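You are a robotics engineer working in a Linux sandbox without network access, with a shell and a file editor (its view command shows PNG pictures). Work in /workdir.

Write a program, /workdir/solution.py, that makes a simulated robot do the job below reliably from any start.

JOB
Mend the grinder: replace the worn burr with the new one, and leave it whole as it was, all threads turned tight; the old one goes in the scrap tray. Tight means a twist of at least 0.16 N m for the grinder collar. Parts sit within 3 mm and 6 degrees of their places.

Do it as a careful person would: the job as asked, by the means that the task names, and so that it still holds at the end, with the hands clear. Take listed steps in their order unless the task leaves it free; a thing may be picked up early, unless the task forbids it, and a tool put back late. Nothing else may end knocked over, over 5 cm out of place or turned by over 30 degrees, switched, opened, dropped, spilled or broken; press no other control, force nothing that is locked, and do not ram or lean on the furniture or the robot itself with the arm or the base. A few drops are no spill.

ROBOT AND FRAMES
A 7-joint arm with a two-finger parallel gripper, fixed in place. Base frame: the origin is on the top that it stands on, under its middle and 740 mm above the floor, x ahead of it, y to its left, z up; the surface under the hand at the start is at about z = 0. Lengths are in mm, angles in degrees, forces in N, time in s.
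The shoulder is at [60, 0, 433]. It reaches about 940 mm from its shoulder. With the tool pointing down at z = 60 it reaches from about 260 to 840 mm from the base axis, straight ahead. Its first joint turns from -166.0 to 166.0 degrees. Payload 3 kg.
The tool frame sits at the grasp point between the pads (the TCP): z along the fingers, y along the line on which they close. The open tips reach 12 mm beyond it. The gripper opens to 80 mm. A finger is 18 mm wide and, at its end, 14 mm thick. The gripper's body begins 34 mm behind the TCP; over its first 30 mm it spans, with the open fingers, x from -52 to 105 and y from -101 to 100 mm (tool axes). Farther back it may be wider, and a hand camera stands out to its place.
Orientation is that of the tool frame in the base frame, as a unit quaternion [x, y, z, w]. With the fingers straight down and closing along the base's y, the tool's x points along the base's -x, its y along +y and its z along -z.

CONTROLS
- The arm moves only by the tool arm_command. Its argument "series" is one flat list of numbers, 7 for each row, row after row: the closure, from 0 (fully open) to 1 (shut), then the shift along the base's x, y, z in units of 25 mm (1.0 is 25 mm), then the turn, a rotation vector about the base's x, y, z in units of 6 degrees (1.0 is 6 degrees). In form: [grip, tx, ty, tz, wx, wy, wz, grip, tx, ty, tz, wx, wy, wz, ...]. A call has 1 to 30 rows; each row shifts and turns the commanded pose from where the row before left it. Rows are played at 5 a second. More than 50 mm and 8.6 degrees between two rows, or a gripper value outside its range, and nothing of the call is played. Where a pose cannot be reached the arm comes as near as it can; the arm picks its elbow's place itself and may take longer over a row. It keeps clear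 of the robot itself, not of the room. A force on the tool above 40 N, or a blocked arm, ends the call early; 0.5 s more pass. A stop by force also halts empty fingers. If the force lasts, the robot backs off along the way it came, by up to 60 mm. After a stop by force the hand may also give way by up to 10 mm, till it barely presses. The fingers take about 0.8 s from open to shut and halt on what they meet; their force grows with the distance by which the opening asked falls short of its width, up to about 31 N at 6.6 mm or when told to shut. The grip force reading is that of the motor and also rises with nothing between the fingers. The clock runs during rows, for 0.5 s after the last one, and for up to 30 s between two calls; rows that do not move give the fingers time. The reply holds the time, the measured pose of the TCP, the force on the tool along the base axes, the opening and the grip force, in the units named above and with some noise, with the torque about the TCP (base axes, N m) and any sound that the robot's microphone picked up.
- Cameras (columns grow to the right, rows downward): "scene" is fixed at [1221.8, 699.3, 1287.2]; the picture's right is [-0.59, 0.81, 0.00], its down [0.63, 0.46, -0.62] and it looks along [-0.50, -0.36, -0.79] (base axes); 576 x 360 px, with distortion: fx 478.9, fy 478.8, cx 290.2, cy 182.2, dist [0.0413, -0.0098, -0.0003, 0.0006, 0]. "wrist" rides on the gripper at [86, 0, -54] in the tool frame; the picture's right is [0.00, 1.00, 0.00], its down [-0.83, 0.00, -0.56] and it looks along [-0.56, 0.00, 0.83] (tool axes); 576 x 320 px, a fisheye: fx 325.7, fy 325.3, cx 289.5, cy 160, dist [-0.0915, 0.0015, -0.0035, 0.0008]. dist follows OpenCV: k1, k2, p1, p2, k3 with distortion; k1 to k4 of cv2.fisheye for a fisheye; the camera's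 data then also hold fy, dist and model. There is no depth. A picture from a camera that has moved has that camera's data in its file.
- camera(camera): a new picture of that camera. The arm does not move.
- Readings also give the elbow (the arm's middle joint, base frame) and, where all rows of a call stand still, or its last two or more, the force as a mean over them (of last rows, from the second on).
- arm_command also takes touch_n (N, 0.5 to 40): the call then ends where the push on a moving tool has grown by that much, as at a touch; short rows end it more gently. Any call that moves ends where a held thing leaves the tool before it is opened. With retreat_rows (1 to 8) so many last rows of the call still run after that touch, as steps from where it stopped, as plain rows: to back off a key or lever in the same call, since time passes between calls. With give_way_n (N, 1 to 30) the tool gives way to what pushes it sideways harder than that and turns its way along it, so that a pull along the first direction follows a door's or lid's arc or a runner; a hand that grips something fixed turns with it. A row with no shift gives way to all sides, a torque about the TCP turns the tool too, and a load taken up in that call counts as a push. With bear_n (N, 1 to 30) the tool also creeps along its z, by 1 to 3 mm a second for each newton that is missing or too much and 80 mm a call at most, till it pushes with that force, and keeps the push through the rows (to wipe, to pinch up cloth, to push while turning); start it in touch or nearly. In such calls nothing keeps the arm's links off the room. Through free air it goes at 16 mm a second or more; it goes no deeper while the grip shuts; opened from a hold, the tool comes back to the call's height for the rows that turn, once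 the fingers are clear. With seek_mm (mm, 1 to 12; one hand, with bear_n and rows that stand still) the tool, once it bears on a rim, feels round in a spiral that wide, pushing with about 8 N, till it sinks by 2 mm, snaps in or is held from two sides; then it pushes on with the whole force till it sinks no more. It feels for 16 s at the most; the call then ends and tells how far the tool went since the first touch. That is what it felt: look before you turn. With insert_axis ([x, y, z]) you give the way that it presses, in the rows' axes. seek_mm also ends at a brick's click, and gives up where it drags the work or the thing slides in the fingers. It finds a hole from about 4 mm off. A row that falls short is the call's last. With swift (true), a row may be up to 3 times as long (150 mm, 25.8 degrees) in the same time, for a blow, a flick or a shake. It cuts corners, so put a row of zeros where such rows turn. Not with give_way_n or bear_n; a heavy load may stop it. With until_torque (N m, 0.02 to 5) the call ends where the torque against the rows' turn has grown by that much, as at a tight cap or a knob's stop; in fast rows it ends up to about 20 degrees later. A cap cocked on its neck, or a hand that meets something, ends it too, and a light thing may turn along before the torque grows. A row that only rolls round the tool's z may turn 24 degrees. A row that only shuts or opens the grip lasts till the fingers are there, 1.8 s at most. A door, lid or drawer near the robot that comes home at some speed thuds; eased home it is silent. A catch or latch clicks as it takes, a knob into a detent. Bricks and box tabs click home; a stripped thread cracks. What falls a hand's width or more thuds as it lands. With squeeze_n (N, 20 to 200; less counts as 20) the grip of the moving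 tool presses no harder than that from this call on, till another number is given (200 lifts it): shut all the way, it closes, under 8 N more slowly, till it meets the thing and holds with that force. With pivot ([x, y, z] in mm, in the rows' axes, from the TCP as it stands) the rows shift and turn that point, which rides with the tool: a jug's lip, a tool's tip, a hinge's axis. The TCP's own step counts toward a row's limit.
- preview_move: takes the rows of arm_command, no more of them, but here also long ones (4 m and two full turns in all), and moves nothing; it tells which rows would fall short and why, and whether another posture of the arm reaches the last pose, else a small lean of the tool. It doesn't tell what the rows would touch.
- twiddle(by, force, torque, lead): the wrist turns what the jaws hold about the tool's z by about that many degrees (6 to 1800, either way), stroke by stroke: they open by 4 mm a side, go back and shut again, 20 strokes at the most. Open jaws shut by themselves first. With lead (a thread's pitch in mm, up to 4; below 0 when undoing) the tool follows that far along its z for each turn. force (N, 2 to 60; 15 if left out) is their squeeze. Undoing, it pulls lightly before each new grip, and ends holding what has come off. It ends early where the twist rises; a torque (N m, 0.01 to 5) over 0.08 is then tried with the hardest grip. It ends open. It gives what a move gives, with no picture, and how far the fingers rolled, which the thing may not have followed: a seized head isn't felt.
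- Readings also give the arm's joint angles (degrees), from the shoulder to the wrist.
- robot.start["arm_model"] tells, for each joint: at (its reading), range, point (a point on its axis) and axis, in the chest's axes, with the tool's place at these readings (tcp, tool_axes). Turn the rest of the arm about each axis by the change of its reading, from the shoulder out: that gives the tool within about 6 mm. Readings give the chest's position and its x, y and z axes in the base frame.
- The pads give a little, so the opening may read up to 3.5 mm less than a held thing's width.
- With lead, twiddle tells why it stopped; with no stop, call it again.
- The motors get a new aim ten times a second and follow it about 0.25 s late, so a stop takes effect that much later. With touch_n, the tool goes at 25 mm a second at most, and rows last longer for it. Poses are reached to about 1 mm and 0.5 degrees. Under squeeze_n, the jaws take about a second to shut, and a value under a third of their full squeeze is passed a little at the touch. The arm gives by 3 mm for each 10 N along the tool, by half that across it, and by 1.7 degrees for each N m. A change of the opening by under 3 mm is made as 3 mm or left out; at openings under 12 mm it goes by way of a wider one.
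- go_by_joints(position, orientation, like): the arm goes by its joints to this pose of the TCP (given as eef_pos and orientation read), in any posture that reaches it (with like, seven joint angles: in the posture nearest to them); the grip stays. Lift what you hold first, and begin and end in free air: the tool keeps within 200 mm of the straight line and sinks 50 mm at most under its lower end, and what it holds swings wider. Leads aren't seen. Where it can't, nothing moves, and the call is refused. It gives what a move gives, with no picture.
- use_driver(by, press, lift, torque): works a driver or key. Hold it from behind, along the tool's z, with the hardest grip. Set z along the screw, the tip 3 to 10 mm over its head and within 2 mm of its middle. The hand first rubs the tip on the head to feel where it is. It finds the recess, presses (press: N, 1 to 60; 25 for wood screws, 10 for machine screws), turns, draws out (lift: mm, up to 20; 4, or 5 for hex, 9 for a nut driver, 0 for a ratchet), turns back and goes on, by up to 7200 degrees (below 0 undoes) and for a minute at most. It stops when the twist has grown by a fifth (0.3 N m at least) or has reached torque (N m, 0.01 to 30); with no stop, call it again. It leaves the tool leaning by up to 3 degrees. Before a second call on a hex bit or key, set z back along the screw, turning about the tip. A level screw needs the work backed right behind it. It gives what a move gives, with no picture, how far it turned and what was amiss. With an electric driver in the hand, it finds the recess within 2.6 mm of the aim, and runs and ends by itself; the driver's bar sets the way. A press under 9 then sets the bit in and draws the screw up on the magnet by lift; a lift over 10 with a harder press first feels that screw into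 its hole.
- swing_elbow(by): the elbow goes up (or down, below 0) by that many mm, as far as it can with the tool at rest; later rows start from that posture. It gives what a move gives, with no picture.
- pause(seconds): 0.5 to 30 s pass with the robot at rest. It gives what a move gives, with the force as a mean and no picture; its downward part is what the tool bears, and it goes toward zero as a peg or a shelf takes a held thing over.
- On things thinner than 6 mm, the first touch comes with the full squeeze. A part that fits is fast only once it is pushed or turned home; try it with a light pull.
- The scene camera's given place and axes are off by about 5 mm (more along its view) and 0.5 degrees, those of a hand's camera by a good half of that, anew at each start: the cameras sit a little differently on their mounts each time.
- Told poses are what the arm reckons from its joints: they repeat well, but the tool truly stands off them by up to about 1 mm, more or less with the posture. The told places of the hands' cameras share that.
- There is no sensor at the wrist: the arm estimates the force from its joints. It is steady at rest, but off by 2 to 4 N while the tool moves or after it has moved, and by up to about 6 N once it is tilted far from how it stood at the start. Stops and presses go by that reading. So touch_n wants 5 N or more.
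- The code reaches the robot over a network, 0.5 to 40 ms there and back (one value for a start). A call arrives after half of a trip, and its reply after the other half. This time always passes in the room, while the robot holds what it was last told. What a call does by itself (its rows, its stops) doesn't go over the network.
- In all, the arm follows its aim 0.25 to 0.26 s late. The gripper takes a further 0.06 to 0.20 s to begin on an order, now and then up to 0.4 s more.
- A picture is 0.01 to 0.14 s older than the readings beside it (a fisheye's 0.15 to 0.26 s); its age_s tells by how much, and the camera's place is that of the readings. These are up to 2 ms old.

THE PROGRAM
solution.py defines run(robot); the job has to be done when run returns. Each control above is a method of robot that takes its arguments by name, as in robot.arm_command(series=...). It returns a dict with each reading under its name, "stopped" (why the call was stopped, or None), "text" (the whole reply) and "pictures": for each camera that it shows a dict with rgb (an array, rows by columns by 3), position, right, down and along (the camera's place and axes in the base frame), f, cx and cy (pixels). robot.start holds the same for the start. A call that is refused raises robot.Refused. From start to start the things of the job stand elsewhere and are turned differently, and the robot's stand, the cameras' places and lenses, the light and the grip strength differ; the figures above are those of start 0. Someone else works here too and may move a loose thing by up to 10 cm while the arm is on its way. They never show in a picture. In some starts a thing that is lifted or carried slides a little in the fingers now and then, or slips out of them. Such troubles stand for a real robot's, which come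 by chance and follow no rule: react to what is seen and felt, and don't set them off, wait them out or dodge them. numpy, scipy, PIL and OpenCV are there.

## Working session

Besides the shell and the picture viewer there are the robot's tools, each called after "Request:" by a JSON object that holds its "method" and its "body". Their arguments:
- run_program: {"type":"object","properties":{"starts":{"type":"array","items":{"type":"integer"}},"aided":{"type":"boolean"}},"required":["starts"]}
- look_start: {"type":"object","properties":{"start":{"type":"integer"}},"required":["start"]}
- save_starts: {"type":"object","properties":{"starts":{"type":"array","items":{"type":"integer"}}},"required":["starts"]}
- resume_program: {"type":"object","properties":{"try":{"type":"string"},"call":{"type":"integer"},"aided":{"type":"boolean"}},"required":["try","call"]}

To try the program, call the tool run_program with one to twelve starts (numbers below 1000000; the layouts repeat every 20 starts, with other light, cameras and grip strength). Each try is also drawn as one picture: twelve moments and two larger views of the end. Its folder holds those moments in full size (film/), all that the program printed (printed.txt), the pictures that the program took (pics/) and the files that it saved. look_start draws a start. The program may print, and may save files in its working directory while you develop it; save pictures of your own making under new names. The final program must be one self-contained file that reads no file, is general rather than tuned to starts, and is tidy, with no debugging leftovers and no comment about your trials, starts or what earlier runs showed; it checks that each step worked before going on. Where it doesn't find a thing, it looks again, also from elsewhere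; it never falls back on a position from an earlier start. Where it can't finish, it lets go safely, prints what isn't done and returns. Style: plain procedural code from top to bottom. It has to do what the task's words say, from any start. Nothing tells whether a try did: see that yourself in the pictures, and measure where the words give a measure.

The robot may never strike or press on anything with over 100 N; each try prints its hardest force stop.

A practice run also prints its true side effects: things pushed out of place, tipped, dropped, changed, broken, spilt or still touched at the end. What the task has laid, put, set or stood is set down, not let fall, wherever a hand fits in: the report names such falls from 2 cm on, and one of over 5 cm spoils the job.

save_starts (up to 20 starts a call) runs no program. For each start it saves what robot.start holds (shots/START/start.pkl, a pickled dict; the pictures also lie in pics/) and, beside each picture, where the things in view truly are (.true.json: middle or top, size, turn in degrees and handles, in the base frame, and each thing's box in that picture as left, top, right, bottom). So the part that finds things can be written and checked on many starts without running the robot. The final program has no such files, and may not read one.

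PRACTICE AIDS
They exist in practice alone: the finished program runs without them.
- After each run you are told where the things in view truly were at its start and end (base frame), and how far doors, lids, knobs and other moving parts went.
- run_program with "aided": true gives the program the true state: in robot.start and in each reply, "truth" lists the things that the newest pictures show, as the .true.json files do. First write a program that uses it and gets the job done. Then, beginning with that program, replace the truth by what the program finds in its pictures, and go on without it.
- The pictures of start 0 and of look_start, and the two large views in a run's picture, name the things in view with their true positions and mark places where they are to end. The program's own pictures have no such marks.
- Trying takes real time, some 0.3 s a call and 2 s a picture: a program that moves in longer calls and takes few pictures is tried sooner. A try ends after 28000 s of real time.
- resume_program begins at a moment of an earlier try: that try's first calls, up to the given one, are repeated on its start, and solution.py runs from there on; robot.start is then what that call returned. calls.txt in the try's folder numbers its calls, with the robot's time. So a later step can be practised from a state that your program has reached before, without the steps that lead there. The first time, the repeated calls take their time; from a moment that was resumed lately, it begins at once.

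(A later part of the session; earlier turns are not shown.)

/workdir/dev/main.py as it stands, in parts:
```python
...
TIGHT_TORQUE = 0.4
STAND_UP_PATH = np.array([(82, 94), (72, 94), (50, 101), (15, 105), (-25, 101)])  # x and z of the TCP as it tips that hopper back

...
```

```bash
cd /workdir/dev; sed -n 700,1060p main.py
```

```text
def held_tilt():
    """The pitch that the hand would need to hold its part upright."""
    axis = state['in_hand'][1]
    return np.degrees(np.arctan2(axis[0], -axis[2]))


def lose_part():
    name, foot = state['held'], held_place()[0]
    landing = dict(foot=foot, axis=UP, fell=True, lost=True)
    landing['foot'] = grinder_centre() + resting_height(name) * UP if in_grinder(landing) else foot * FLAT
    state['where'][name].update(landing)
    state['held'] = None
    raise Setback(f'the {name} slipped out of the fingers')


def note(reply):
    """Keeps the readings, and raises a setback if the held part has left the fingers."""
    state['reply'] = reply
    if state['held'] and reply['opening'] < max(PARTS[state['held']]['width'] - 8, 0.5):
        lose_part()
    return reply


def rows_through(waypoints, step, turn):
    poses = [measured_pose()]
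    for pose in waypoints:
        change = pose - poses[-1]
        count = int(np.ceil(max(np.linalg.norm(change[:3]) / step, np.abs(change[3:]).sum() / turn, 1)))
        poses += list(np.linspace(poses[-1], pose, count + 1)[1:])
    poses = np.array(poses)
    turns = (orientation(poses[1:]) * orientation(poses[:-1]).inv()).as_rotvec(degrees=True)
    return np.column_stack([np.full(len(turns), state['closure']), np.diff(poses[:, :3], axis=0) / 25, turns / 6])


def move(robot, *waypoints, step=25, turn=8, rest=0, **limits):
    """Moves the tool straight through the waypoints; tells whether it got there without a stop."""
    rows = rows_through(waypoints + waypoints[-1:] * rest, step, turn)
    for first in range(0, len(rows), 30):
        reply = note(robot.arm_command(series=rows[first:first + 30].ravel().tolist(), **limits))
        if reply['stopped'] or 'out of reach' in reply['text']:
            return False
    return True


def rise(robot, by, **limits):
    return move(robot, shifted(measured_pose(), by * UP), **limits)


def back_off(robot, by):
    return move(robot, within_reach(backed(measured_pose(), by)[None])[0][0], step=8)


def set_opening(robot, opening):
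    state['closure'] = 1 - opening / 80
    return note(robot.arm_command(series=[state['closure'], 0, 0, 0, 0, 0, 0]))['opening']


def room_at(poses, joints):
    """The least room at each pose, with the fingers as they are or are about to be."""
    return clearances(poses, joints, max(state['reply']['opening'], 80 * (1 - state['closure']))).min(1)


def route(goal, room):
    """Waypoints round the robot's base to over the goal, and whether there is room to go down from there freely.

    They are raised wherever something is in the way or the wrist is too straight.
    """
    ends = np.array([measured_pose(), goal])
    count = int(max(apart(*ends) / 25, np.abs(ends[0] - ends[1])[3:].max() / 8)) + 2
    poses = np.linspace(*ends, count)
    bearing, radius = np.radians(np.linspace(*azimuth(ends), count)), np.linspace(*apart(ends, SHOULDER), count)
    poses[:, :2] = SHOULDER[:2] + np.stack([radius * np.cos(bearing), radius * np.sin(bearing)], 1)
    sideways = np.ptp(azimuth(ends)) > 3 or np.ptp(orientation(ends).apply(UP), axis=0).max() > 0.06
    poses, joints = within_reach(poses)
    if 'grid' not in state:
        return poses, True
    at_ends = room_at(ends, joints[[0, -1]])
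    margin = np.minimum(room, (np.maximum(at_ends, 12) - 3 + 0.5 * apart(poses[:, None], ends)).min(1))
    for _ in range(40):
        low = (poses[:, 2] < ROUTE_HEIGHT) & ((room_at(poses, joints) < margin) | sideways & (wrist_bend(joints) < 15))
        if not low.any():
            break
        heights = poses[:, 2] + 12 * low
        poses[:, 2] = np.minimum(np.maximum.accumulate(heights), np.maximum.accumulate(heights[::-1])[::-1])
        poses, joints = within_reach(poses)
    return poses, at_ends[1] > 15


def straighten(robot):
    """Brings the elbow back into the arm's plane, out of which it drifts on the way round the base. The tool stays."""
    pose, drifted = measured_pose(), np.array(state['reply']['joint angles'])
    straight = solve_joints(pose[None])[0][0]
    steps = int(np.abs((straight - drifted) * TWISTS).max() + 14) // 20
    if wrist_bend(straight) > 12 and wrist_bend(drifted) > 0:
        for like in np.linspace(drifted, straight, steps + 1)[1:]:
            try:
                note(robot.go_by_joints(position=pose[:3].tolist(), orientation=orientation(pose).as_quat().tolist(), like=like.tolist()))
            except robot.Refused:
                return


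def travel(robot, goal):
    """Takes the tool to the goal over all that is in the way; after a stop, once more, higher and by feel."""
    briskly, by_feel = dict(step=20 if state['held'] else 25), dict(step=5, touch_n=12)
    for room, limits in ((25, briskly), (120, by_feel)):
        waypoints, free = route(goal, room)
        for leg in np.array_split(waypoints, 1 + np.ptp(azimuth(waypoints)) // 35):
            if not move(robot, *leg, **limits):
                break
            straighten(robot)
        else:
            if move(robot, goal, rest=1, **(limits if free else by_feel)):
                return
            if not free:
                break
        back_off(robot, 50)
    raise Setback('the hand did not get through')


def pose_costs(name, poses):
    """What speaks against each pose for handling a part: want of reach or room, a twisted arm, or an earlier failure."""
    joints, reached = solve_joints(poses)
    lowest = (poses[:, None, 2] + orientation(poses).as_matrix()[:, 2] @ HAND_BODY.T).min(1)
    costs = np.where(reached & solve_joints(poses + HOVER * np.eye(6)[2])[1] & (lowest > 2), 0, np.inf)
    room = np.minimum(*(clearances(poses, joints, PARTS[name][opening], name) for opening in ('open', 'width')))
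    for wanted, weight in ((4, 8), (15, 1.5), (50, 0.2)):
        costs += weight * np.linalg.norm(np.maximum(wanted - room, 0), 4, axis=1)
    costs += np.abs(joints[:, 4]) * np.where(joints[:, 5] > 20, 0.1, 1.5)
    costs += 2 * np.maximum(25 - wrist_bend(joints), 0) * (np.abs(poses[:, 4]) > 15)
    for failed in state['failed']:
        turn = np.degrees((orientation(poses) * orientation(failed).inv()).magnitude())
        costs += 30 * np.exp(-(apart(poses, failed) / 70) ** 2 - (turn / 30) ** 2)
    return costs


def choose_pose(name, poses, costs):
    """The number of the best pose for handling a part, given further costs of each."""
    costs = costs + pose_costs(name, poses)
    if np.isinf(costs).all():
        raise Setback(f'the place of the {name} is out of reach')
    state['chosen'] = poses[np.argmin(costs)]
    return np.argmin(costs)


def take_picture(robot, camera='wrist'):
    return prepare(robot.camera(camera=camera)['pictures'][camera], state['reply'])


def look_from(robot, pose):
    state['closure'] = 1 if state['held'] else 0
    travel(robot, within_reach(pose[None])[0][0])
    return take_picture(robot)


def overview_pose(point, height, turn):
    """A pose with the fingers down that has the point in view, as far as the arm comfortably gets there."""
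    yaw = azimuth(point) + turn
    over = point + orientation([0, 0, 0, yaw, 0, 0]).apply([40, 0, 0])
    place = SHOULDER * FLAT + outward(over) * np.clip(apart(over, SHOULDER), 330, 680) + height * UP
    return np.array([*place, yaw, 0, 0])


# ---------------------------------------------------------------- getting to know the bench

def find_grinder(robot):
    """Looks for the lid from above, where the scene camera suggests it and round the hand's own place."""
    here = measured_pose()[:3] * FLAT
    for turn in (-75, 5, 90, 170):
        for guess in guess_grinder(take_picture(robot, 'scene')) + [here]:
            pic = look_from(robot, overview_pose(guess, SURVEY_HEIGHT, turn))
            lid = find_upright(pic, 'lid', guess * FLAT + PARTS['lid']['home'] * UP, 300)
            if lid:
                return lid['foot']
    raise Stuck('the grinder was not found')


def survey(robot):
    """Finds the grinder, the tray and the new burr, maps the bench and calibrates the hand's camera."""
    state['mount'] = np.zeros(6)
    rise(robot, SURVEY_HEIGHT - measured_pose()[2])
    lid = find_grinder(robot)
    wide = [look_from(robot, overview_pose(lid, SURVEY_HEIGHT, turn)) for turn in (-75, 5, 90, 170)]
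    lid = calibrate(wide, lid)
    near = [look_from(robot, np.array([*lid[:2], height, azimuth(lid) + turn, 0, 0]))
            for height, turn in ((320, 135), (320, -45), (320, 45), (272, 45))]
    lid = calibrate(wide + near, lid)
    if fit_part(near[-1:], 'lid', lid)['match'] < 0.5:
        raise Setback('the views of the grinder do not agree')
    state['yaw'] = azimuth(lid) + 45
    state['where'] = {name: dict(foot=lid * FLAT + part['home'] * UP, axis=UP, yaw=state['yaw'], fell=False, lost=False)
                      for name, part in PARTS.items()}
    pics = wide + [take_picture(robot, 'scene')]
    burrs, trays = [], []
    for aside in (None, *circle(150, 0, 4)):
        if aside is not None:
            rise(robot, SURVEY_HEIGHT - measured_pose()[2])
            wide = [look_from(robot, overview_pose(lid + aside, SURVEY_HEIGHT, turn)) for turn in (-45, 135)]
        burrs += filter(None, [find_upright(pic, 'new burr', lid * FLAT, 460) for pic in wide])
        trays += filter(None, [find_tray(pic, lid, 600) for pic in wide])
        if burrs and trays:
            state['where']['new burr'].update(best_fit(burrs))
            state['tray'] = min(trays, key=lambda tray: abs(tray['shown'] - 1.1))
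            return map_bench(pics)
    raise Stuck('the scrap tray was not found' if burrs else 'the new burr was not found')


# ---------------------------------------------------------------- finding a part again

def resting_height(name):
    """The height at which a part comes to rest when it is put into the grinder."""
    return PARTS[name]['home'] + (THREAD_LENGTH if name == 'collar' else 0)


def plausible(name, fit):
    """Whether a fit is borne by the grinder, the tray or the bench, and is not at the place of another part."""
    middle, lowest = middle_of(name, fit), fit['foot'][2] - depth(name, fit['axis'])
    if apart(fit['foot'], grinder_centre()) < 25:
        return fit['foot'][2] > PARTS[name]['home'] - 4
    if lowest > 40 or name == 'seat':
        return apart(middle, grinder_centre()) < 100 and lowest > GRINDER_TOP - 10
    if fit['foot'][2] == TRAY_FLOOR and apart(middle, state['tray']['middle']) > 80:
        return False
    return lowest > -3 and all(apart(middle, middle_of(other, place)) > 25 for other, place in state['where'].items()
                               if other != name and not in_grinder(place))


def find_anyhow(pics, name, near, half):
    """A part within half of near, however it lies on the bench or the grinder; or None."""
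    centre, raised, guesses = grinder_centre(), min(size(name)[1] / 2 + 5, 40), [state['where'][name]]
    guesses += [dict(foot=foot, axis=UP) for pic in pics for foot in likely_places(pic, name, near * FLAT, half)[:2]]
    for spot, span, floor, count in ((near, half, 0, 6), (centre, 70, GRINDER_TOP, 2), (centre, 20, PARTS[name]['home'], 1)):
        for patch in likely_patches(pics, name, spot * FLAT + (floor + raised) * UP, span)[:count]:
            guesses += likely_poses(pics, name, patch, floor)
    fits = [fit_freely(pics, name, guess) for guess in guesses if guess]
    fit = best_fit([fit for fit in fits if plausible(name, fit) and (in_grinder(fit) or colour_share(pics, name, fit) > 0.38)])
    if fit and lean(fit['axis']) < 8:
        levels = np.array([0, TRAY_FLOOR, GRINDER_TOP, PARTS[name]['home'], resting_height(name)])
        level = levels[np.argmin(np.abs(levels - fit['foot'][2]))]
        return best_fit([fit_part(pics, name, fit['foot'] * FLAT + level * UP)], fit['match'] - 0.05) or fit
    return fit


def find_in_grinder(pic, name, half):
    """The part at its height in the grinder; None if it is not seen there or seems to sit higher up."""
    foot = state['where'][name]['foot']
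    fit = best_fit([find_upright(pic, name, foot * FLAT + z * UP, half) for z in {PARTS[name]['home'], resting_height(name)}])
    free = fit and find_leaning(pic, name, fit['foot'])
    return None if free and free['foot'][2] > fit['foot'][2] + 1.8 and free['match'] > fit['match'] + 0.04 else fit


def recognise(pic, name, half):
    """The part in a picture, leaning as it was last seen, or upright within half of where it is expected; or None."""
    place = state['where'][name]
    if lean(place['axis']) > 6:
        return best_fit([fit_part([pic], name, place['foot'], place['axis'], (2, 2, 1, 2, 2, 2), (5, 3, 2))], 0.5)
    levels = (0, TRAY_FLOOR) if place['foot'][2] < 6 else place['foot'][2:]
    for span in (20, half):
        if in_grinder(place):
            fits = [find_in_grinder(pic, name, span)]
        else:
            fits = [find_upright(pic, name, place['foot'] * FLAT + z * UP, span) for z in levels]
        fit = best_fit([fit for fit in fits if fit and plausible(name, fit)])
        if fit:
            return fit
    return None


def search(robot, name):
    """Looks for a part from four sides: where it is expected, then from high over the grinder, then once more from other sides."""
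    fits, middle, sides = [], middle_of(name, state['where'][name]), np.array([90, 5, -75, 170])
    for point, height, turns in ((middle, 240, sides), (grinder_centre(), SURVEY_HEIGHT, sides), (middle, 340, sides[::-1] + 25)):
        pics = [look_from(robot, overview_pose(point, min(point[2] + height, SURVEY_HEIGHT), turn)) for turn in turns]
        fits.append(find_anyhow(pics, name, point, height))
        if best_fit(fits, 0.65 if len(fits) == 1 else 0.55):
            return best_fit(fits)
    raise Stuck(f'the {name} was not found')


def hand_choices(place, pitches):
    """Yaws and pitches that the hand may take at a part on the bench, and what speaks against each."""
    yaws, pitches = np.reshape(np.meshgrid([place['yaw'], *azimuth(place['foot']) + np.arange(-105, 196, 7.5)], pitches), (2, -1))
    turns = np.abs(yaws - place['yaw'])
    return yaws, pitches, 3 * (turns > 0) + 0.03 * turns + 14 * (pitches != 0) + 0.5 * np.abs(pitches)


def upright_grasps(name):
    """Poses that take a part from above, and their costs. Where room is short on the bench, the hand may lean or grip off centre."""
    part, place, poses, costs = PARTS[name], state['where'][name], [], []
    choices = ([state['yaw']], [0], [0]) if in_grinder(place) else hand_choices(place, (0, 7, -7, 13, -13, 24, -24, 36, -36))
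    for yaw, pitch, cost in zip(*choices):
        turn = turn_between(UP, place['axis']) * orientation([0, 0, 0, yaw, pitch, 0])
        closing = turn.apply([0, 1, 0])
        pose = make_pose(place['foot'] + place['axis'] * (part['hold'] + 0.11 * abs(pitch)) + closing * part['side'], turn, yaw)
        for offset in (0,) if in_grinder(place) or part['side'] else (0, 5, -5):
            poses.append(shifted(pose, offset * np.cross(closing, place['axis'])))
            costs.append(cost + 4 * abs(offset))
    return np.array(poses), np.array(costs)


def across_grasp(name, yaw, pitch):
    """The pose that takes a tipped part across its diameter, towards the end that is nearer to the hand."""
    place, turn = state['where'][name], orientation([0, 0, 0, yaw, pitch, 0])
    (radius, height), axis, (closing, fingers) = size(name), place['axis'], turn.apply(np.eye(3)[1:])
    point = middle_of(name, place) - height / 4 * (fingers @ axis) * axis - (radius - 24) * fingers
    point[2] = max(point[2], 14 + 0.1 * abs(pitch))
    return make_pose(point, turn_between(closing, closing - (closing @ axis) * axis) * turn, yaw)


def tipped_grasps(name):
    """Poses that take a tipped part, deep or with the fingertips only, and their costs."""
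    place, poses, costs = state['where'][name], [], []
    for yaw, pitch, cost in zip(*hand_choices(place, (0, 14, -14, 28, -28, 42))):
        if abs(orientation([0, 0, 0, yaw, 0, 0]).apply([0, 1, 0]) @ place['axis']) < 0.15:
            pose = across_grasp(name, yaw, pitch)
            poses += [pose, backed(pose, min(11, pose[2] - 12))]
            costs += [cost, cost + 12]
    return np.array(poses), np.array(costs)


def choose_grasp(name):
    poses, costs = tipped_grasps(name) if is_tipped(state['where'][name]) else upright_grasps(name)
    return poses[choose_pose(name, poses, costs)]


def stand_up(robot):
    """Tips the lying hopper back onto its foot by pushing the top of its rim with the shut fingers."""
    place = state['where']['hopper']
    foot, ahead = place['foot'] * FLAT, unit(place['axis'] * FLAT)
    place.update(foot=foot - 10 * ahead, axis=UP)
    yaws, pitches, costs = hand_choices(place, (0, 12, -12, 24, -24))
    paths = np.array([[[*foot + x * ahead + z * UP, yaw, pitch, 0] for x, z in STAND_UP_PATH] for yaw, pitch in zip(yaws, pitches)])
    costs += pose_costs('hopper', paths[:, -1]) + 12 * np.abs(np.sin(np.radians(yaws - heading(ahead))))
    path = paths[choose_pose('hopper', paths[:, 0], costs)]
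    state['closure'] = 1
    travel(robot, backed(path[0], HOVER))
    if not move(robot, *path, step=4, touch_n=7):
        raise Setback('the hand met something at the lying hopper')
    back_off(robot, HOVER)


def locate(robot, name):
    """Finds a part from close above and returns its place. A hopper that has tipped over is stood up first."""
    place = state['where'][name]
    if place['lost']:
        place.update(search(robot, name), lost=False)
    for _ in range(5):
        if is_tipped(place) and name == 'hopper' and place['axis'][2] > 0:
            stand_up(robot)
        elif is_tipped(place) and name in ('lid', 'hopper') and place['axis'][2] < -0.5:
            raise Stuck(f'the {name} lies upside down')
        expected = place['foot']
        pic = look_from(robot, backed(choose_grasp(name), 72))
        place.update(recognise(pic, name, 130) or search(robot, name))
        if np.linalg.norm(place['foot'] - expected) < 12:
            return place
    raise Setback(f'the {name} was not seen clearly')


def locate_in_grinder(robot, name):
```

```bash
cd /workdir/dev; sed -n 1060,1413p main.py
```

```text
def locate_in_grinder(robot, name):
    """Finds a part that sits in the grinder; the rest of the grinder has moved along with it."""
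    others = [place for other, place in state['where'].items() if other != name and in_grinder(place)]
    before = state['where'][name]['foot']
    shift = (locate(robot, name)['foot'] - before) * FLAT
    for place in others:
        place['foot'] = place['foot'] + shift


def is_seated(name, height):
    place, support = state['where'][name], state['where'][PARTS[name]['over']]
    return abs(place['foot'][2] - height) < 2.5 and lean(place['axis']) < 4 and apart(place['foot'], support['foot']) < 3


# ---------------------------------------------------------------- taking and leaving a part

def reach_round(robot, name, pose):
    """Brings the open fingers down round a part."""
    state['closure'] = 1 - PARTS[name]['open'] / 80
    travel(robot, backed(pose, 32))
    if not move(robot, backed(pose, 32), pose, step=4, touch_n=7) and np.linalg.norm(measured_pose()[:3] - pose[:3]) > 3:
        raise Setback(f'the fingers met something beside the {name}')


def close_on(robot, name):
    part, place = PARTS[name], state['where'][name]
    if not max(part['width'] - 4, 0.5) < set_opening(robot, 0) < part['width'] + 4:
        set_opening(robot, part['open'])
        raise Setback(f'the fingers did not close on the {name}')
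    record_grip(place['foot'], place['axis'])


def unscrew(robot, pose):
    """Turns the collar back stroke by stroke, pulling lightly, until it lifts off its thread."""
    stroke = 160
    start = pose + [0, 0, 2, -stroke / 2, 0, 0]
    for _ in range(10):
        set_opening(robot, 80)
        move(robot, start, rest=1)
        move(robot, start, rest=1)
        set_opening(robot, 0)
        record_grip(pose[:3] * FLAT + (resting_height('collar') - 0.5) * UP, UP)
        if not move(robot, measured_pose() + [0, 0, stroke / 360 * THREAD_PITCH + 1, stroke, 0, 0]):
            break
        if rise(robot, 8, step=1.5, touch_n=8):
            state['screwed'] = False
            return
    set_opening(robot, 80)
    raise Setback('the collar did not come off its thread')


def lift(robot, name):
    state['in_hand'][:, 1] = -PARTS[name]['side'], 0
    state['held'] = name
    for force in (12, 25):
        if rise(robot, 22, step=4, touch_n=force):
            rise(robot, HOVER - 22, step=8)
            return
    state['held'] = None
    set_opening(robot, PARTS[name]['open'])
    raise Setback(f'the {name} did not come free')


def pick_up(robot, name):
    place = state['where'][name]
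    if in_grinder(place) and not place['fell']:
        locate_in_grinder(robot, name)
    else:
        locate(robot, name)
    pose = choose_grasp(name)
    reach_round(robot, name, pose)
    close_on(robot, name)
    if name == 'collar' and state['screwed']:
        unscrew(robot, pose)
    lift(robot, name)


def check_grip(robot):
    """Measures in a picture how the part sits in the fingers. Seen end on, a shift shows, but not a slide along it or a turn."""
    name, pic = state['held'], take_picture(robot)
    foot, axis = held_place()
    fit = fit_part([pic], name, foot, axis, (1.5, 0.7, 0, 0, 0, 0), (5, 3, 2), pic['tool'])
    if abs(unit(camera_frame(pic)[0] - pic['tcp']) @ axis) < 0.86:
        starts = [(pic['tool'] @ [x, 0, z], Rotation.from_rotvec(pic['tool'][:, 1] * turn, degrees=True))
                  for x, z in ((0, 0), (0, 5), (0, 10), (0, 15), (-5, 4), (5, 4)) for turn in (0, -9, 9, -18, 18)]
        slid = best_fit([fit_part([pic], name, pic['tcp'] + shift + turn.apply(foot - pic['tcp']), turn.apply(axis),
                                  (3, 0.7, 3, 0.7, 5, 0), (8, 5, 3, 2), pic['tool']) for shift, turn in starts])
        if slid['match'] > fit['match'] + 0.08:
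            fit = slid
    if fit['match'] > 0.5:
        record_grip(fit['foot'], fit['axis'])


def resting_poses(feet, yaws, tilt=0):
    """The poses of the tool that stand the held part on the feet, upright or with a tilt towards the camera."""
    name, (foot, axis) = state['held'], state['in_hand']
    tilted = Rotation.from_euler('Y', -tilt, degrees=True).apply(UP)
    turn = turn_between(DOWN.apply(axis), tilted) * DOWN
    poses = make_pose(np.zeros(3), turn, 0) + np.array(yaws)[..., None] * np.eye(6)[3]
    poses[..., :3] = feet + (depth(name, tilted) - depth(name, UP)) * UP - orientation(poses).apply(foot)
    return poses


def lower(robot, foot, yaw, tilt=0):
    """Lowers the held part onto foot until it is borne.

    In the grinder, small shifts are tried until it goes right down. Elsewhere it may touch early, having slid in the fingers.
    """
    name, place = state['held'], state['where'][state['held']]
    shifts, leeway = ((0, 0, *circle(1.3, 0, 5)), 2.2) if foot[2] > TRAY_FLOOR else ((0, 0), min(8 + 4 * len(state['failed']), 20))
    for shift in shifts:
        travel(robot, resting_poses(foot + HOVER * UP, yaw, tilt))
        check_grip(robot)
        pose = resting_poses(foot + shift, yaw, tilt)
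        above = shifted(pose, (16 + leeway) * UP)
        if move(robot, shifted(pose, HOVER * UP), above, step=4, rest=2, touch_n=7):
            if move(robot, above, shifted(pose, -(6 + leeway) * UP), step=2, touch_n=6) or not state['reply']['stopped']:
                break
            if measured_pose()[2] < pose[2] + leeway:
                place['foot'], place['axis'] = held_place() if tilt else (foot, UP)
                place.update(yaw=yaw, fell=False, lost=tilt != 0)
                return
        rise(robot, pose[2] + HOVER - measured_pose()[2], step=6)
    raise Setback(f'the {name} did not go down into its place')


def release(robot):
    name, state['held'] = state['held'], None
    set_opening(robot, PARTS[name]['open'])
    back_off(robot, 30)


def regrip(robot, yaw, pitch):
    """Takes a part that has just been laid down with the hand at another pitch. The fingers stay round it, so that it cannot roll away."""
    name, state['held'] = state['held'], None
    set_opening(robot, PARTS[name]['width'] + 10)
    if not move(robot, across_grasp(name, yaw, pitch), turn=3, rest=1, touch_n=10):
        raise Setback(f'the hand met something as it swung round the {name}')
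    close_on(robot, name)
    lift(robot, name)


def choose_spot(feet, costs, tilt=0, pitch=0):
    """Of the given feet, the best for setting down the held part and taking it again with the hand at this pitch; and the yaw there."""
    turns = np.arange(-90, 181, 30)
    yaws = (azimuth(feet)[:, None] + turns).ravel()
    feet, costs = np.repeat(feet, len(turns), 0), np.repeat(costs, len(turns)) + 0.03 * np.abs(yaws - state['yaw'])
    poses = resting_poses(feet, yaws, tilt)
    if abs(poses[0, 4] - pitch) > 6:
        costs += pose_costs(state['held'], poses * [1, 1, 1, 1, 0, 0] + [0, 0, 0.12 * abs(pitch), 0, pitch, 0])
    best = choose_pose(state['held'], poses, costs)
    return feet[best], yaws[best]


def bare_spots(name):
    """Spots on the bench where a part is out of the way of the other things, and what speaks against each."""
    grid, tray = state['grid'], state['tray']['middle']
    radius, height = size(name)
    bare = np.minimum(room_round(grid, name), apart(grid, tray) - 70)
    distance, reach = apart(grid, grinder_centre()), apart(grid, SHOULDER)
    fit = (bare > radius + 15) & (state['inland'] > radius + 45) & (distance > radius + 110) & (distance < 350) & (reach > 330) & (reach < 740)
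    fit[::2] = fit[:, ::2] = False
    if not fit.any():
        raise Stuck(f'there is no room to put the {name} down')
    feet = grid[fit]
    costs = 0.03 * distance[fit] + 0.2 * np.maximum(radius + 80 - state['inland'][fit], 0) + 0.1 * np.maximum(420 - reach[fit], 0)
    for other in (tray, *(place['foot'] for other, place in state['where'].items() if other != name)):
        costs += 0.2 * np.maximum((200 if height > 60 else 130) - apart(feet, other), 0)
    if abs(held_tilt()) > 6:
        costs += 0.5 * np.maximum(130 - bare[fit], 0)
    return feet, costs


def park(robot):
    """Stands the held part on a bare spot.

    A part that was taken tipped is first laid down and taken again with a leaning hand, which turns it in the fingers bit by bit,
    until leaning the other way tilts it so little that it settles on its foot.
    """
    name = state['held']
    for _ in range(4):
        if abs(held_tilt()) <= 62:
            tilt = held_tilt() - np.clip(held_tilt(), -36, 36)
            lower(robot, *choose_spot(*bare_spots(name), tilt), tilt)
            return release(robot)
        tilt = max(90 * round((held_tilt() - 15) / 90), held_tilt() - 51)
        pitch = 0 if held_tilt() - tilt > 40 else 33 if tilt == -90 else -33
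        foot, yaw = choose_spot(*bare_spots(name), tilt, pitch)
        lower(robot, foot, yaw, tilt)
        regrip(robot, yaw, pitch)
    raise Setback(f'the {name} could not be turned upright')


# ---------------------------------------------------------------- the steps of the job

def stands_on_bench(place):
    return abs(place['foot'][2]) < 3 and lean(place['axis']) < 6


def take_straight(robot, name):
    """Takes a part, and sets it down and takes it again until it sits straight in the fingers."""
    for regrips in range(4):
        if not state['held']:
            pick_up(robot, name)
        if abs(held_tilt()) < (6 if regrips < 2 else 30):
            return
        park(robot)
    raise Setback(f'the {name} could not be taken straight')


def put_aside(robot, name):
    if not state['held']:
        pick_up(robot, name)
    park(robot)
    if not stands_on_bench(locate(robot, name)):
        raise Setback(f'the {name} does not stand on the bench')


def locate_tray(robot):
    """Finds the tray from above and returns its middle."""
    for height, turn in ((190, 45), (190, 135), (300, -45), (300, 90), (SURVEY_HEIGHT, 5), (SURVEY_HEIGHT, 170)):
        near = state['tray']['middle']
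        found = find_tray(look_from(robot, overview_pose(near, height, turn)), near, 300)
        if found:
            state['tray'] = found
            if found['shown'] > 0.8:
                return found['middle']
    raise Setback('the scrap tray was not seen')


def in_tray(robot, name):
    spot, pic = middle_of(name, locate(robot, name)) * FLAT, take_picture(robot)
    return apart(spot, state['tray']['middle']) < 70 and share(pic, is_yellow(pic), spot + circle(30, TRAY_FLOOR, 40)) > 0.3


def scrap(robot, name):
    """Sets a part down in the tray, any way up. One that has slipped into a corner of it, where the fingers cannot get, stays there."""
    if len(state['failed']) > 3 and not state['held'] and in_tray(robot, name):
        return
    if not state['held']:
        pick_up(robot, name)
    shifts, tilt = np.vstack([np.zeros(3), circle(12, 0, 6)]), held_tilt() - np.clip(held_tilt(), -12, 12)
    lower(robot, *choose_spot(locate_tray(robot) + shifts, apart(shifts, shifts[0]), tilt), tilt)
    release(robot)
    if not in_tray(robot, name):
        raise Setback(f'the {name} is not in the tray')


def build_in(robot, name):
    place, over = state['where'][name], PARTS[name]['over']
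    if state['held']:
        park(robot)
    elif place['fell'] or in_grinder(place):
        locate(robot, name)
        if is_seated(name, resting_height(name)) and not place['fell']:
            return
        if place['foot'][2] > GRINDER_TOP - 10:
            put_aside(robot, name)
    locate_in_grinder(robot, over)
    take_straight(robot, name)
    lower(robot, state['where'][over]['foot'] * FLAT + resting_height(name) * UP, state['yaw'])
    release(robot)
    locate(robot, name)
    if not is_seated(name, resting_height(name)):
        raise Setback(f'the {name} does not sit right')


def feels_tight(robot):
    """Turns the collar on in small steps and tells whether it then bears the tightening torque at rest."""
    set_opening(robot, 0)
    slack = note(robot.pause(seconds=0.5))['ft_torque'][2]
    for _ in range(40):
        move(robot, measured_pose() - [0, 0, 0, 0.5, 0, 0], rest=2)
        if state['reply']['ft_torque'][2] - slack > TIGHT_TORQUE:
            return True
    return False


def tighten(robot, name):
    place = state['where'][name]
    locate_in_grinder(robot, name)
    reach_round(robot, name, shifted(choose_grasp(name), -2 * UP))
    close_on(robot, name)
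    state['screwed'] = True
    for _ in range(4):
        if 'twist' in note(robot.twiddle(by=1400, force=30, lead=THREAD_PITCH, torque=TIGHT_TORQUE))['text']:
            break
    set_opening(robot, 80)
    place['foot'] = place['foot'] * FLAT + PARTS[name]['home'] * UP
    move(robot, choose_grasp(name), rest=2)
    tight = feels_tight(robot)
    set_opening(robot, 80)
    back_off(robot, 30)
    locate_in_grinder(robot, name)
    if not tight or not is_seated(name, PARTS[name]['home']):
        raise Setback(f'the {name} is not tight')


def persist(robot, step, *names):
    """Repeats a step after each setback, avoiding the poses that have led to one."""
    state.update(failed=[], chosen=None)
    for _ in range(10):
        try:
            return step(robot, *names)
        except Setback as setback:
            reason = str(setback)
            print(f'{reason}; trying again')
            if state['chosen'] is not None:
                state['failed'].append(state['chosen'])
            try:
                back_off(robot, 30)
            except Setback:
                pass
    raise Stuck(reason)


def let_go(robot):
    """Sets down what the hand still holds, on a bare spot if it can, else on whatever lies under it."""
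    try:
        persist(robot, park)
    except Stuck:
        name, state['held'] = state['held'], None
        upright = within_reach(measured_pose()[None] * [1, 1, 1, 1, 0, 0])[0][0]
        move(robot, upright, upright * [1, 1, 0, 1, 1, 1], step=4, touch_n=6)
        if name and state['reply']['stopped']:
            set_opening(robot, PARTS[name]['open'])


def run(robot):
    state.clear()
    state.update(reply=robot.start, arm=robot.start['arm_model'], wood={}, held=None, closure=0, screwed=True)
    steps = [('put the lid aside', put_aside, 'lid'),
             ('put the hopper aside', put_aside, 'hopper'),
             ('unscrew the collar', put_aside, 'collar'),
             ('put the ring aside', put_aside, 'ring'),
             ('scrap the worn burr', scrap, 'worn burr'),
             ('put in the new burr', build_in, 'new burr'),
             ('put back the ring', build_in, 'ring'),
             ('put back the collar', build_in, 'collar'),
             ('tighten the collar', tighten, 'collar'),
             ('put back the hopper', build_in, 'hopper'),
             ('put back the lid', build_in, 'lid')]
    try:
        persist(robot, survey)
        while steps:
            persist(robot, *steps[0][1:])
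            steps.pop(0)
        print('The grinder is mended.')
    except (Stuck, robot.Refused) as reason:
        print(f'Giving up: {reason}. Not done:', ', '.join(step[0] for step in steps))
        if state['held']:
            let_go(robot)
    state['held'] = None
    back_off(robot, 100)
```

```bash
cd /workdir/dev; sed -i 's/# x and z of the TCP as it tips that hopper back/# x and z of the TCP as it stands a lying hopper up/' main.py; python3 unused.py; cp main.py main_v52.py; cp main.py ../solution.py; python3 -c "import ast;ast.parse(open('../solution.py').read())"; grep -n "open(\|pickle\|truth" ../solution.py; md5sum ../solution.py
```

```text
unused global run
longest line 143 over 130: 19 lines 1413
d6482a861a5ffcdf81ddad97174a1200  ../solution.py
```

Request:
{"method": "run_program", "body": {"starts": [179,180,181,182,183,184,185,186,187,188,189,190]}}

```text
start 179: the program ran to its end; ended at 673 s after 348 calls; force stops 0; side effects: none; picture: runs/056_start179/film.png
truly, at the start (base frame, mm): new burr middle [290.0, 205.0, 12.0], turned 84.0 degrees; bean hopper middle [276.0, 403.0, 187.0], turned 45.0 degrees; hopper lid middle [276.0, 403.0, 239.0], turned 45.0 degrees; grinder collar middle [276.0, 403.0, 133.0], turned 45.0 degrees; scrap tray top [481.0, 523.0, 4.0], turned 45.0 degrees
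truly, at the end (base frame, mm): bean hopper middle [275.0, 403.0, 187.0], turned 46.0 degrees; hopper lid middle [275.0, 403.0, 239.0], turned 45.0 degrees; grinder collar middle [276.0, 403.0, 133.0], turned 4.0 degrees; worn burr middle [482.0, 527.0, 16.0], turned 49.0 degrees; scrap tray top [481.0, 524.0, 4.0], turned 45.0 degrees; grinder body middle [295.0, 383.0, 64.0], turned 44.0 degrees
the ring slipped out of the fingers; trying again
The grinder is mended.

start 180: the program ran to its end; ended at 699 s after 364 calls; force stops 0; side effects: none; picture: runs/056_start180/film.png
truly, at the start (base frame, mm): new burr middle [598.0, 260.0, 12.0], turned 89.0 degrees; bean hopper middle [470.0, 160.0, 187.0], turned -180.0 degrees; hopper lid middle [470.0, 160.0, 239.0], turned -180.0 degrees; grinder collar middle [470.0, 160.0, 133.0], turned -180.0 degrees; scrap tray top [240.0, 220.0, 4.0], turned -180.0 degrees; grinder body middle [470.0, 188.0, 64.0], turned -180.0 degrees
truly, at the end (base frame, mm): bean hopper middle [469.0, 160.0, 187.0], turned 179.0 degrees; hopper lid middle [470.0, 161.0, 239.0], turned -179.0 degrees; grinder collar middle [470.0, 160.0, 133.0], turned -138.0 degrees; worn burr middle [245.0, 221.0, 16.0], turned -46.0 degrees; scrap tray top [240.0, 220.0, 4.0], turned -180.0 degrees; grinder body middle [470.0, 188.0, 64.0], turned 180.0 degrees
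the collar slipped out of the fingers; trying again
The grinder is mended.

start 181: the program ran to its end; ended at 603 s after 322 calls; force stops 0; side effects: none; picture: runs/056_start181/film.png
truly, at the start (base frame, mm): new burr middle [269.0, 221.0, 12.0], turned -95.0 degrees; bean hopper middle [276.0, 403.0, 187.0], turned 45.0 degrees; hopper lid middle [276.0, 403.0, 239.0], turned 45.0 degrees; grinder collar middle [276.0, 403.0, 133.0], turned 45.0 degrees; scrap tray top [481.0, 523.0, 4.0], turned 45.0 degrees
truly, at the end (base frame, mm): bean hopper middle [275.0, 402.0, 187.0], turned 49.0 degrees; hopper lid middle [276.0, 403.0, 239.0], turned 45.0 degrees; grinder collar middle [275.0, 403.0, 133.0], turned 4.0 degrees; worn burr middle [482.0, 527.0, 16.0], turned 49.0 degrees; scrap tray top [481.0, 523.0, 4.0], turned 45.0 degrees; grinder body middle [295.0, 383.0, 64.0], turned 44.0 degrees; leaflet middle [-2.0, 464.0, 133.0], turned 45.0 degrees
The grinder is mended.

start 182: the program ran to its end; ended at 605 s after 319 calls; force stops 0; side effects: none; picture: runs/056_start182/film.png
truly, at the start (base frame, mm): new burr middle [181.0, -229.0, 12.0], turned -10.0 degrees; bean hopper middle [403.0, -276.0, 187.0], turned -45.0 degrees; hopper lid middle [403.0, -276.0, 239.0], turned -45.0 degrees; grinder collar middle [403.0, -276.0, 133.0], turned -45.0 degrees; scrap tray top [523.0, -481.0, 4.0], turned -45.0 degrees; grinder body middle [384.0, -295.0, 64.0], turned -45.0 degrees
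truly, at the end (base frame, mm): bean hopper middle [402.0, -276.0, 187.0], turned -45.0 degrees; hopper lid middle [403.0, -276.0, 239.0], turned -45.0 degrees; grinder collar middle [403.0, -276.0, 133.0], turned -86.0 degrees; worn burr middle [526.0, -481.0, 16.0], turned -37.0 degrees; scrap tray top [523.0, -481.0, 4.0], turned -45.0 degrees; grinder body middle [383.0, -295.0, 64.0], turned -45.0 degrees
The grinder is mended.

start 183: the program ran to its end; ended at 56 s after 71 calls; force stops 0; side effects: none; picture: runs/056_start183/film.png
truly, at the start (base frame, mm): new burr middle [321.0, 740.0, 12.0], turned 119.0 degrees; bean hopper middle [219.0, 445.0, 187.0], turned -135.0 degrees; hopper lid middle [219.0, 445.0, 239.0], turned -135.0 degrees; grinder collar middle [219.0, 445.0, 133.0], turned -135.0 degrees; scrap tray top [14.0, 325.0, 4.0], turned -135.0 degrees
truly, at the end (base frame, mm): new burr middle [321.0, 740.0, 12.0], turned 119.0 degrees; bean hopper middle [219.0, 445.0, 187.0], turned -135.0 degrees; hopper lid middle [219.0, 445.0, 239.0], turned -135.0 degrees; grinder collar middle [219.0, 445.0, 133.0], turned -135.0 degrees; scrap tray top [14.0, 325.0, 4.0], turned -135.0 degrees
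the hand did not get through; trying again
the hand did not get through; trying again
the hand did not get through; trying again
the hand did not get through; trying again
the hand did not get through; trying again
the hand did not get through; trying again
the hand did not get through; trying again
the hand did not get through; trying again
the hand did not get through; trying again
the hand did not get through; trying again
Giving up: the hand did not get through. Not done: put the lid aside, put the hopper aside, unscrew the collar, put the ring aside, scrap the worn burr, put in the new burr, put back the ring, put back the collar, tighten the collar, put back the hopper, put back the lid

start 184: the program ran to its end; ended at 598 s after 322 calls; force stops 0; side effects: none; picture: runs/056_start184/film.png
truly, at the start (base frame, mm): new burr middle [206.0, 287.0, 12.0], turned -25.0 degrees; bean hopper middle [276.0, 403.0, 187.0], turned 45.0 degrees; hopper lid middle [276.0, 403.0, 239.0], turned 45.0 degrees; grinder collar middle [276.0, 403.0, 133.0], turned 45.0 degrees; scrap tray top [481.0, 523.0, 4.0], turned 45.0 degrees; grinder body middle [295.0, 384.0, 64.0], turned 45.0 degrees; leaflet middle [-33.0, 468.0, 133.0], turned 50.0 degrees
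truly, at the end (base frame, mm): bean hopper middle [275.0, 403.0, 187.0], turned 48.0 degrees; hopper lid middle [275.0, 404.0, 239.0], turned 45.0 degrees; grinder collar middle [276.0, 403.0, 133.0], turned -10.0 degrees; worn burr middle [481.0, 525.0, 16.0], turned 49.0 degrees; scrap tray top [481.0, 523.0, 4.0], turned 45.0 degrees; grinder body middle [295.0, 384.0, 64.0], turned 45.0 degrees
The grinder is mended.

start 185: the program ran to its end; ended at 606 s after 324 calls; force stops 0; side effects: none; picture: runs/056_start185/film.png
truly, at the start (base frame, mm): new burr middle [253.0, 232.0, 12.0], turned 18.0 degrees; bean hopper middle [276.0, 403.0, 187.0], turned 45.0 degrees; hopper lid middle [276.0, 403.0, 239.0], turned 45.0 degrees; grinder collar middle [276.0, 403.0, 133.0], turned 45.0 degrees; scrap tray top [481.0, 523.0, 4.0], turned 45.0 degrees; leaflet middle [-49.0, 502.0, 133.0], turned 44.0 degrees
truly, at the end (base frame, mm): bean hopper middle [276.0, 402.0, 187.0], turned 48.0 degrees; hopper lid middle [276.0, 403.0, 239.0], turned 46.0 degrees; grinder collar middle [276.0, 403.0, 133.0], turned 5.0 degrees; worn burr middle [480.0, 527.0, 16.0], turned 49.0 degrees; scrap tray top [481.0, 523.0, 4.0], turned 45.0 degrees; grinder body middle [295.0, 383.0, 64.0], turned 44.0 degrees
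The grinder is mended.

start 186: the program ran to its end; ended at 614 s after 338 calls; force stops 0; side effects: none; picture: runs/056_start186/film.png
truly, at the start (base frame, mm): new burr middle [288.0, 215.0, 12.0], turned -83.0 degrees; bean hopper middle [311.0, 368.0, 187.0], turned 45.0 degrees; hopper lid middle [311.0, 368.0, 239.0], turned 45.0 degrees; grinder collar middle [311.0, 368.0, 133.0], turned 45.0 degrees; scrap tray top [516.0, 488.0, 4.0], turned 45.0 degrees
truly, at the end (base frame, mm): bean hopper middle [311.0, 367.0, 187.0], turned 48.0 degrees; hopper lid middle [311.0, 368.0, 239.0], turned 45.0 degrees; grinder collar middle [311.0, 368.0, 133.0], turned 4.0 degrees; worn burr middle [517.0, 491.0, 16.0], turned 52.0 degrees; scrap tray top [516.0, 488.0, 4.0], turned 45.0 degrees; grinder body middle [330.0, 348.0, 64.0], turned 45.0 degrees
The grinder is mended.

start 187: the program ran to its end; ended at 592 s after 324 calls; force stops 0; side effects: none; picture: runs/056_start187/film.png
truly, at the start (base frame, mm): new burr middle [335.0, 203.0, 12.0], turned -146.0 degrees; bean hopper middle [311.0, 368.0, 187.0], turned 45.0 degrees; hopper lid middle [311.0, 368.0, 239.0], turned 45.0 degrees; grinder collar middle [311.0, 368.0, 133.0], turned 45.0 degrees; scrap tray top [516.0, 488.0, 4.0], turned 45.0 degrees
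truly, at the end (base frame, mm): bean hopper middle [311.0, 367.0, 187.0], turned 45.0 degrees; hopper lid middle [311.0, 368.0, 239.0], turned 45.0 degrees; grinder collar middle [311.0, 368.0, 133.0], turned 5.0 degrees; worn burr middle [516.0, 491.0, 16.0], turned 52.0 degrees; scrap tray top [516.0, 488.0, 4.0], turned 45.0 degrees; grinder body middle [330.0, 348.0, 64.0], turned 45.0 degrees
The grinder is mended.

start 188: the program ran to its end; ended at 628 s after 328 calls; force stops 0; side effects: none; picture: runs/056_start188/film.png
truly, at the start (base frame, mm): new burr middle [347.0, 76.0, 12.0], turned -59.0 degrees; bean hopper middle [480.0, 90.0, 187.0], turned 0.0 degrees; hopper lid middle [480.0, 90.0, 239.0], turned 0.0 degrees; grinder collar middle [480.0, 90.0, 133.0], turned 0.0 degrees; scrap tray top [710.0, 30.0, 4.0], turned 0.0 degrees
truly, at the end (base frame, mm): bean hopper middle [479.0, 89.0, 187.0], turned 1.0 degrees; hopper lid middle [481.0, 89.0, 239.0], turned 0.0 degrees; grinder collar middle [480.0, 89.0, 133.0], turned -42.0 degrees; worn burr middle [712.0, 32.0, 16.0], turned 6.0 degrees; scrap tray top [710.0, 30.0, 4.0], turned 0.0 degrees; grinder body middle [479.0, 62.0, 64.0], turned -1.0 degrees
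The grinder is mended.

start 189: the program ran to its end; ended at 709 s after 374 calls; force stops 0; side effects: none; picture: runs/056_start189/film.png
truly, at the start (base frame, mm): new burr middle [724.0, -279.0, 12.0], turned 70.0 degrees; bean hopper middle [445.0, -219.0, 187.0], turned 135.0 degrees; hopper lid middle [445.0, -219.0, 239.0], turned 135.0 degrees; grinder collar middle [445.0, -219.0, 133.0], turned 135.0 degrees; scrap tray top [325.0, -14.0, 4.0], turned 135.0 degrees; grinder body middle [465.0, -200.0, 64.0], turned 135.0 degrees
truly, at the end (base frame, mm): bean hopper middle [445.0, -219.0, 187.0], turned 138.0 degrees; hopper lid middle [446.0, -219.0, 239.0], turned 136.0 degrees; grinder collar middle [445.0, -219.0, 133.0], turned 92.0 degrees; worn burr middle [319.0, -14.0, 16.0], turned 147.0 degrees; scrap tray top [325.0, -14.0, 4.0], turned 135.0 degrees; grinder body middle [465.0, -200.0, 64.0], turned 134.0 degrees
The grinder is mended.

start 190: the program ran to its end; ended at 642 s after 339 calls; force stops 0; side effects: none; picture: runs/056_start190/film.png
truly, at the start (base frame, mm): new burr middle [279.0, -33.0, 12.0], turned -158.0 degrees; bean hopper middle [430.0, 90.0, 187.0], turned 0.0 degrees; hopper lid middle [430.0, 90.0, 239.0], turned 0.0 degrees; grinder collar middle [430.0, 90.0, 133.0], turned 0.0 degrees; scrap tray top [660.0, 30.0, 4.0], turned 0.0 degrees; grinder body middle [430.0, 62.0, 64.0], turned 0.0 degrees
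truly, at the end (base frame, mm): bean hopper middle [429.0, 90.0, 187.0], turned 3.0 degrees; hopper lid middle [430.0, 91.0, 239.0], turned 0.0 degrees; grinder collar middle [430.0, 90.0, 133.0], turned -40.0 degrees; worn burr middle [662.0, 32.0, 16.0], turned 5.0 degrees; scrap tray top [660.0, 30.0, 4.0], turned 0.0 degrees; grinder body middle [430.0, 62.0, 64.0], turned 0.0 degrees
The grinder is mended.
```

```bash
cd /workdir/runs/056_start183; ls; ls pics; cut -c1-420 calls.txt | head -40
```

```text
calls.txt
film
film.png
pics
printed.txt
solution.py
000_scene.json
000_scene.png
000_wrist.json
000_wrist.png
002_scene.json
002_scene.png
010_scene.json
010_scene.png
018_scene.json
018_scene.png
025_scene.json
025_scene.png
032_scene.json
032_scene.png
039_scene.json
039_scene.png
046_scene.json
046_scene.png
053_scene.json
053_scene.png
060_scene.json
060_scene.png
068_scene.json
068_scene.png
1 0.9 s arm_command
2 0.9 s camera
3 4.1 s arm_command
4 6.0 s arm_command
5 8.3 s arm_command
6 9.0 s arm_command
7 9.8 s arm_command
8 10.7 s arm_command
9 10.7 s camera
10 11.9 s arm_command
11 12.6 s arm_command
12 13.5 s arm_command
13 14.3 s arm_command
14 15.0 s arm_command
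15 15.7 s arm_command
16 15.7 s camera
17 16.9 s arm_command
18 17.6 s arm_command
19 18.6 s arm_command
20 19.3 s arm_command
21 20.0 s arm_command
22 20.7 s arm_command
23 20.7 s camera
24 21.9 s arm_command
25 22.6 s arm_command
26 23.5 s arm_command
27 24.2 s arm_command
28 25.0 s arm_command
29 25.7 s arm_command
30 25.7 s camera
31 26.8 s arm_command
32 27.6 s arm_command
33 28.5 s arm_command
34 29.2 s arm_command
35 29.9 s arm_command
36 30.6 s arm_command
37 30.6 s camera
38 31.8 s arm_command
39 32.5 s arm_command
40 33.4 s arm_command
```

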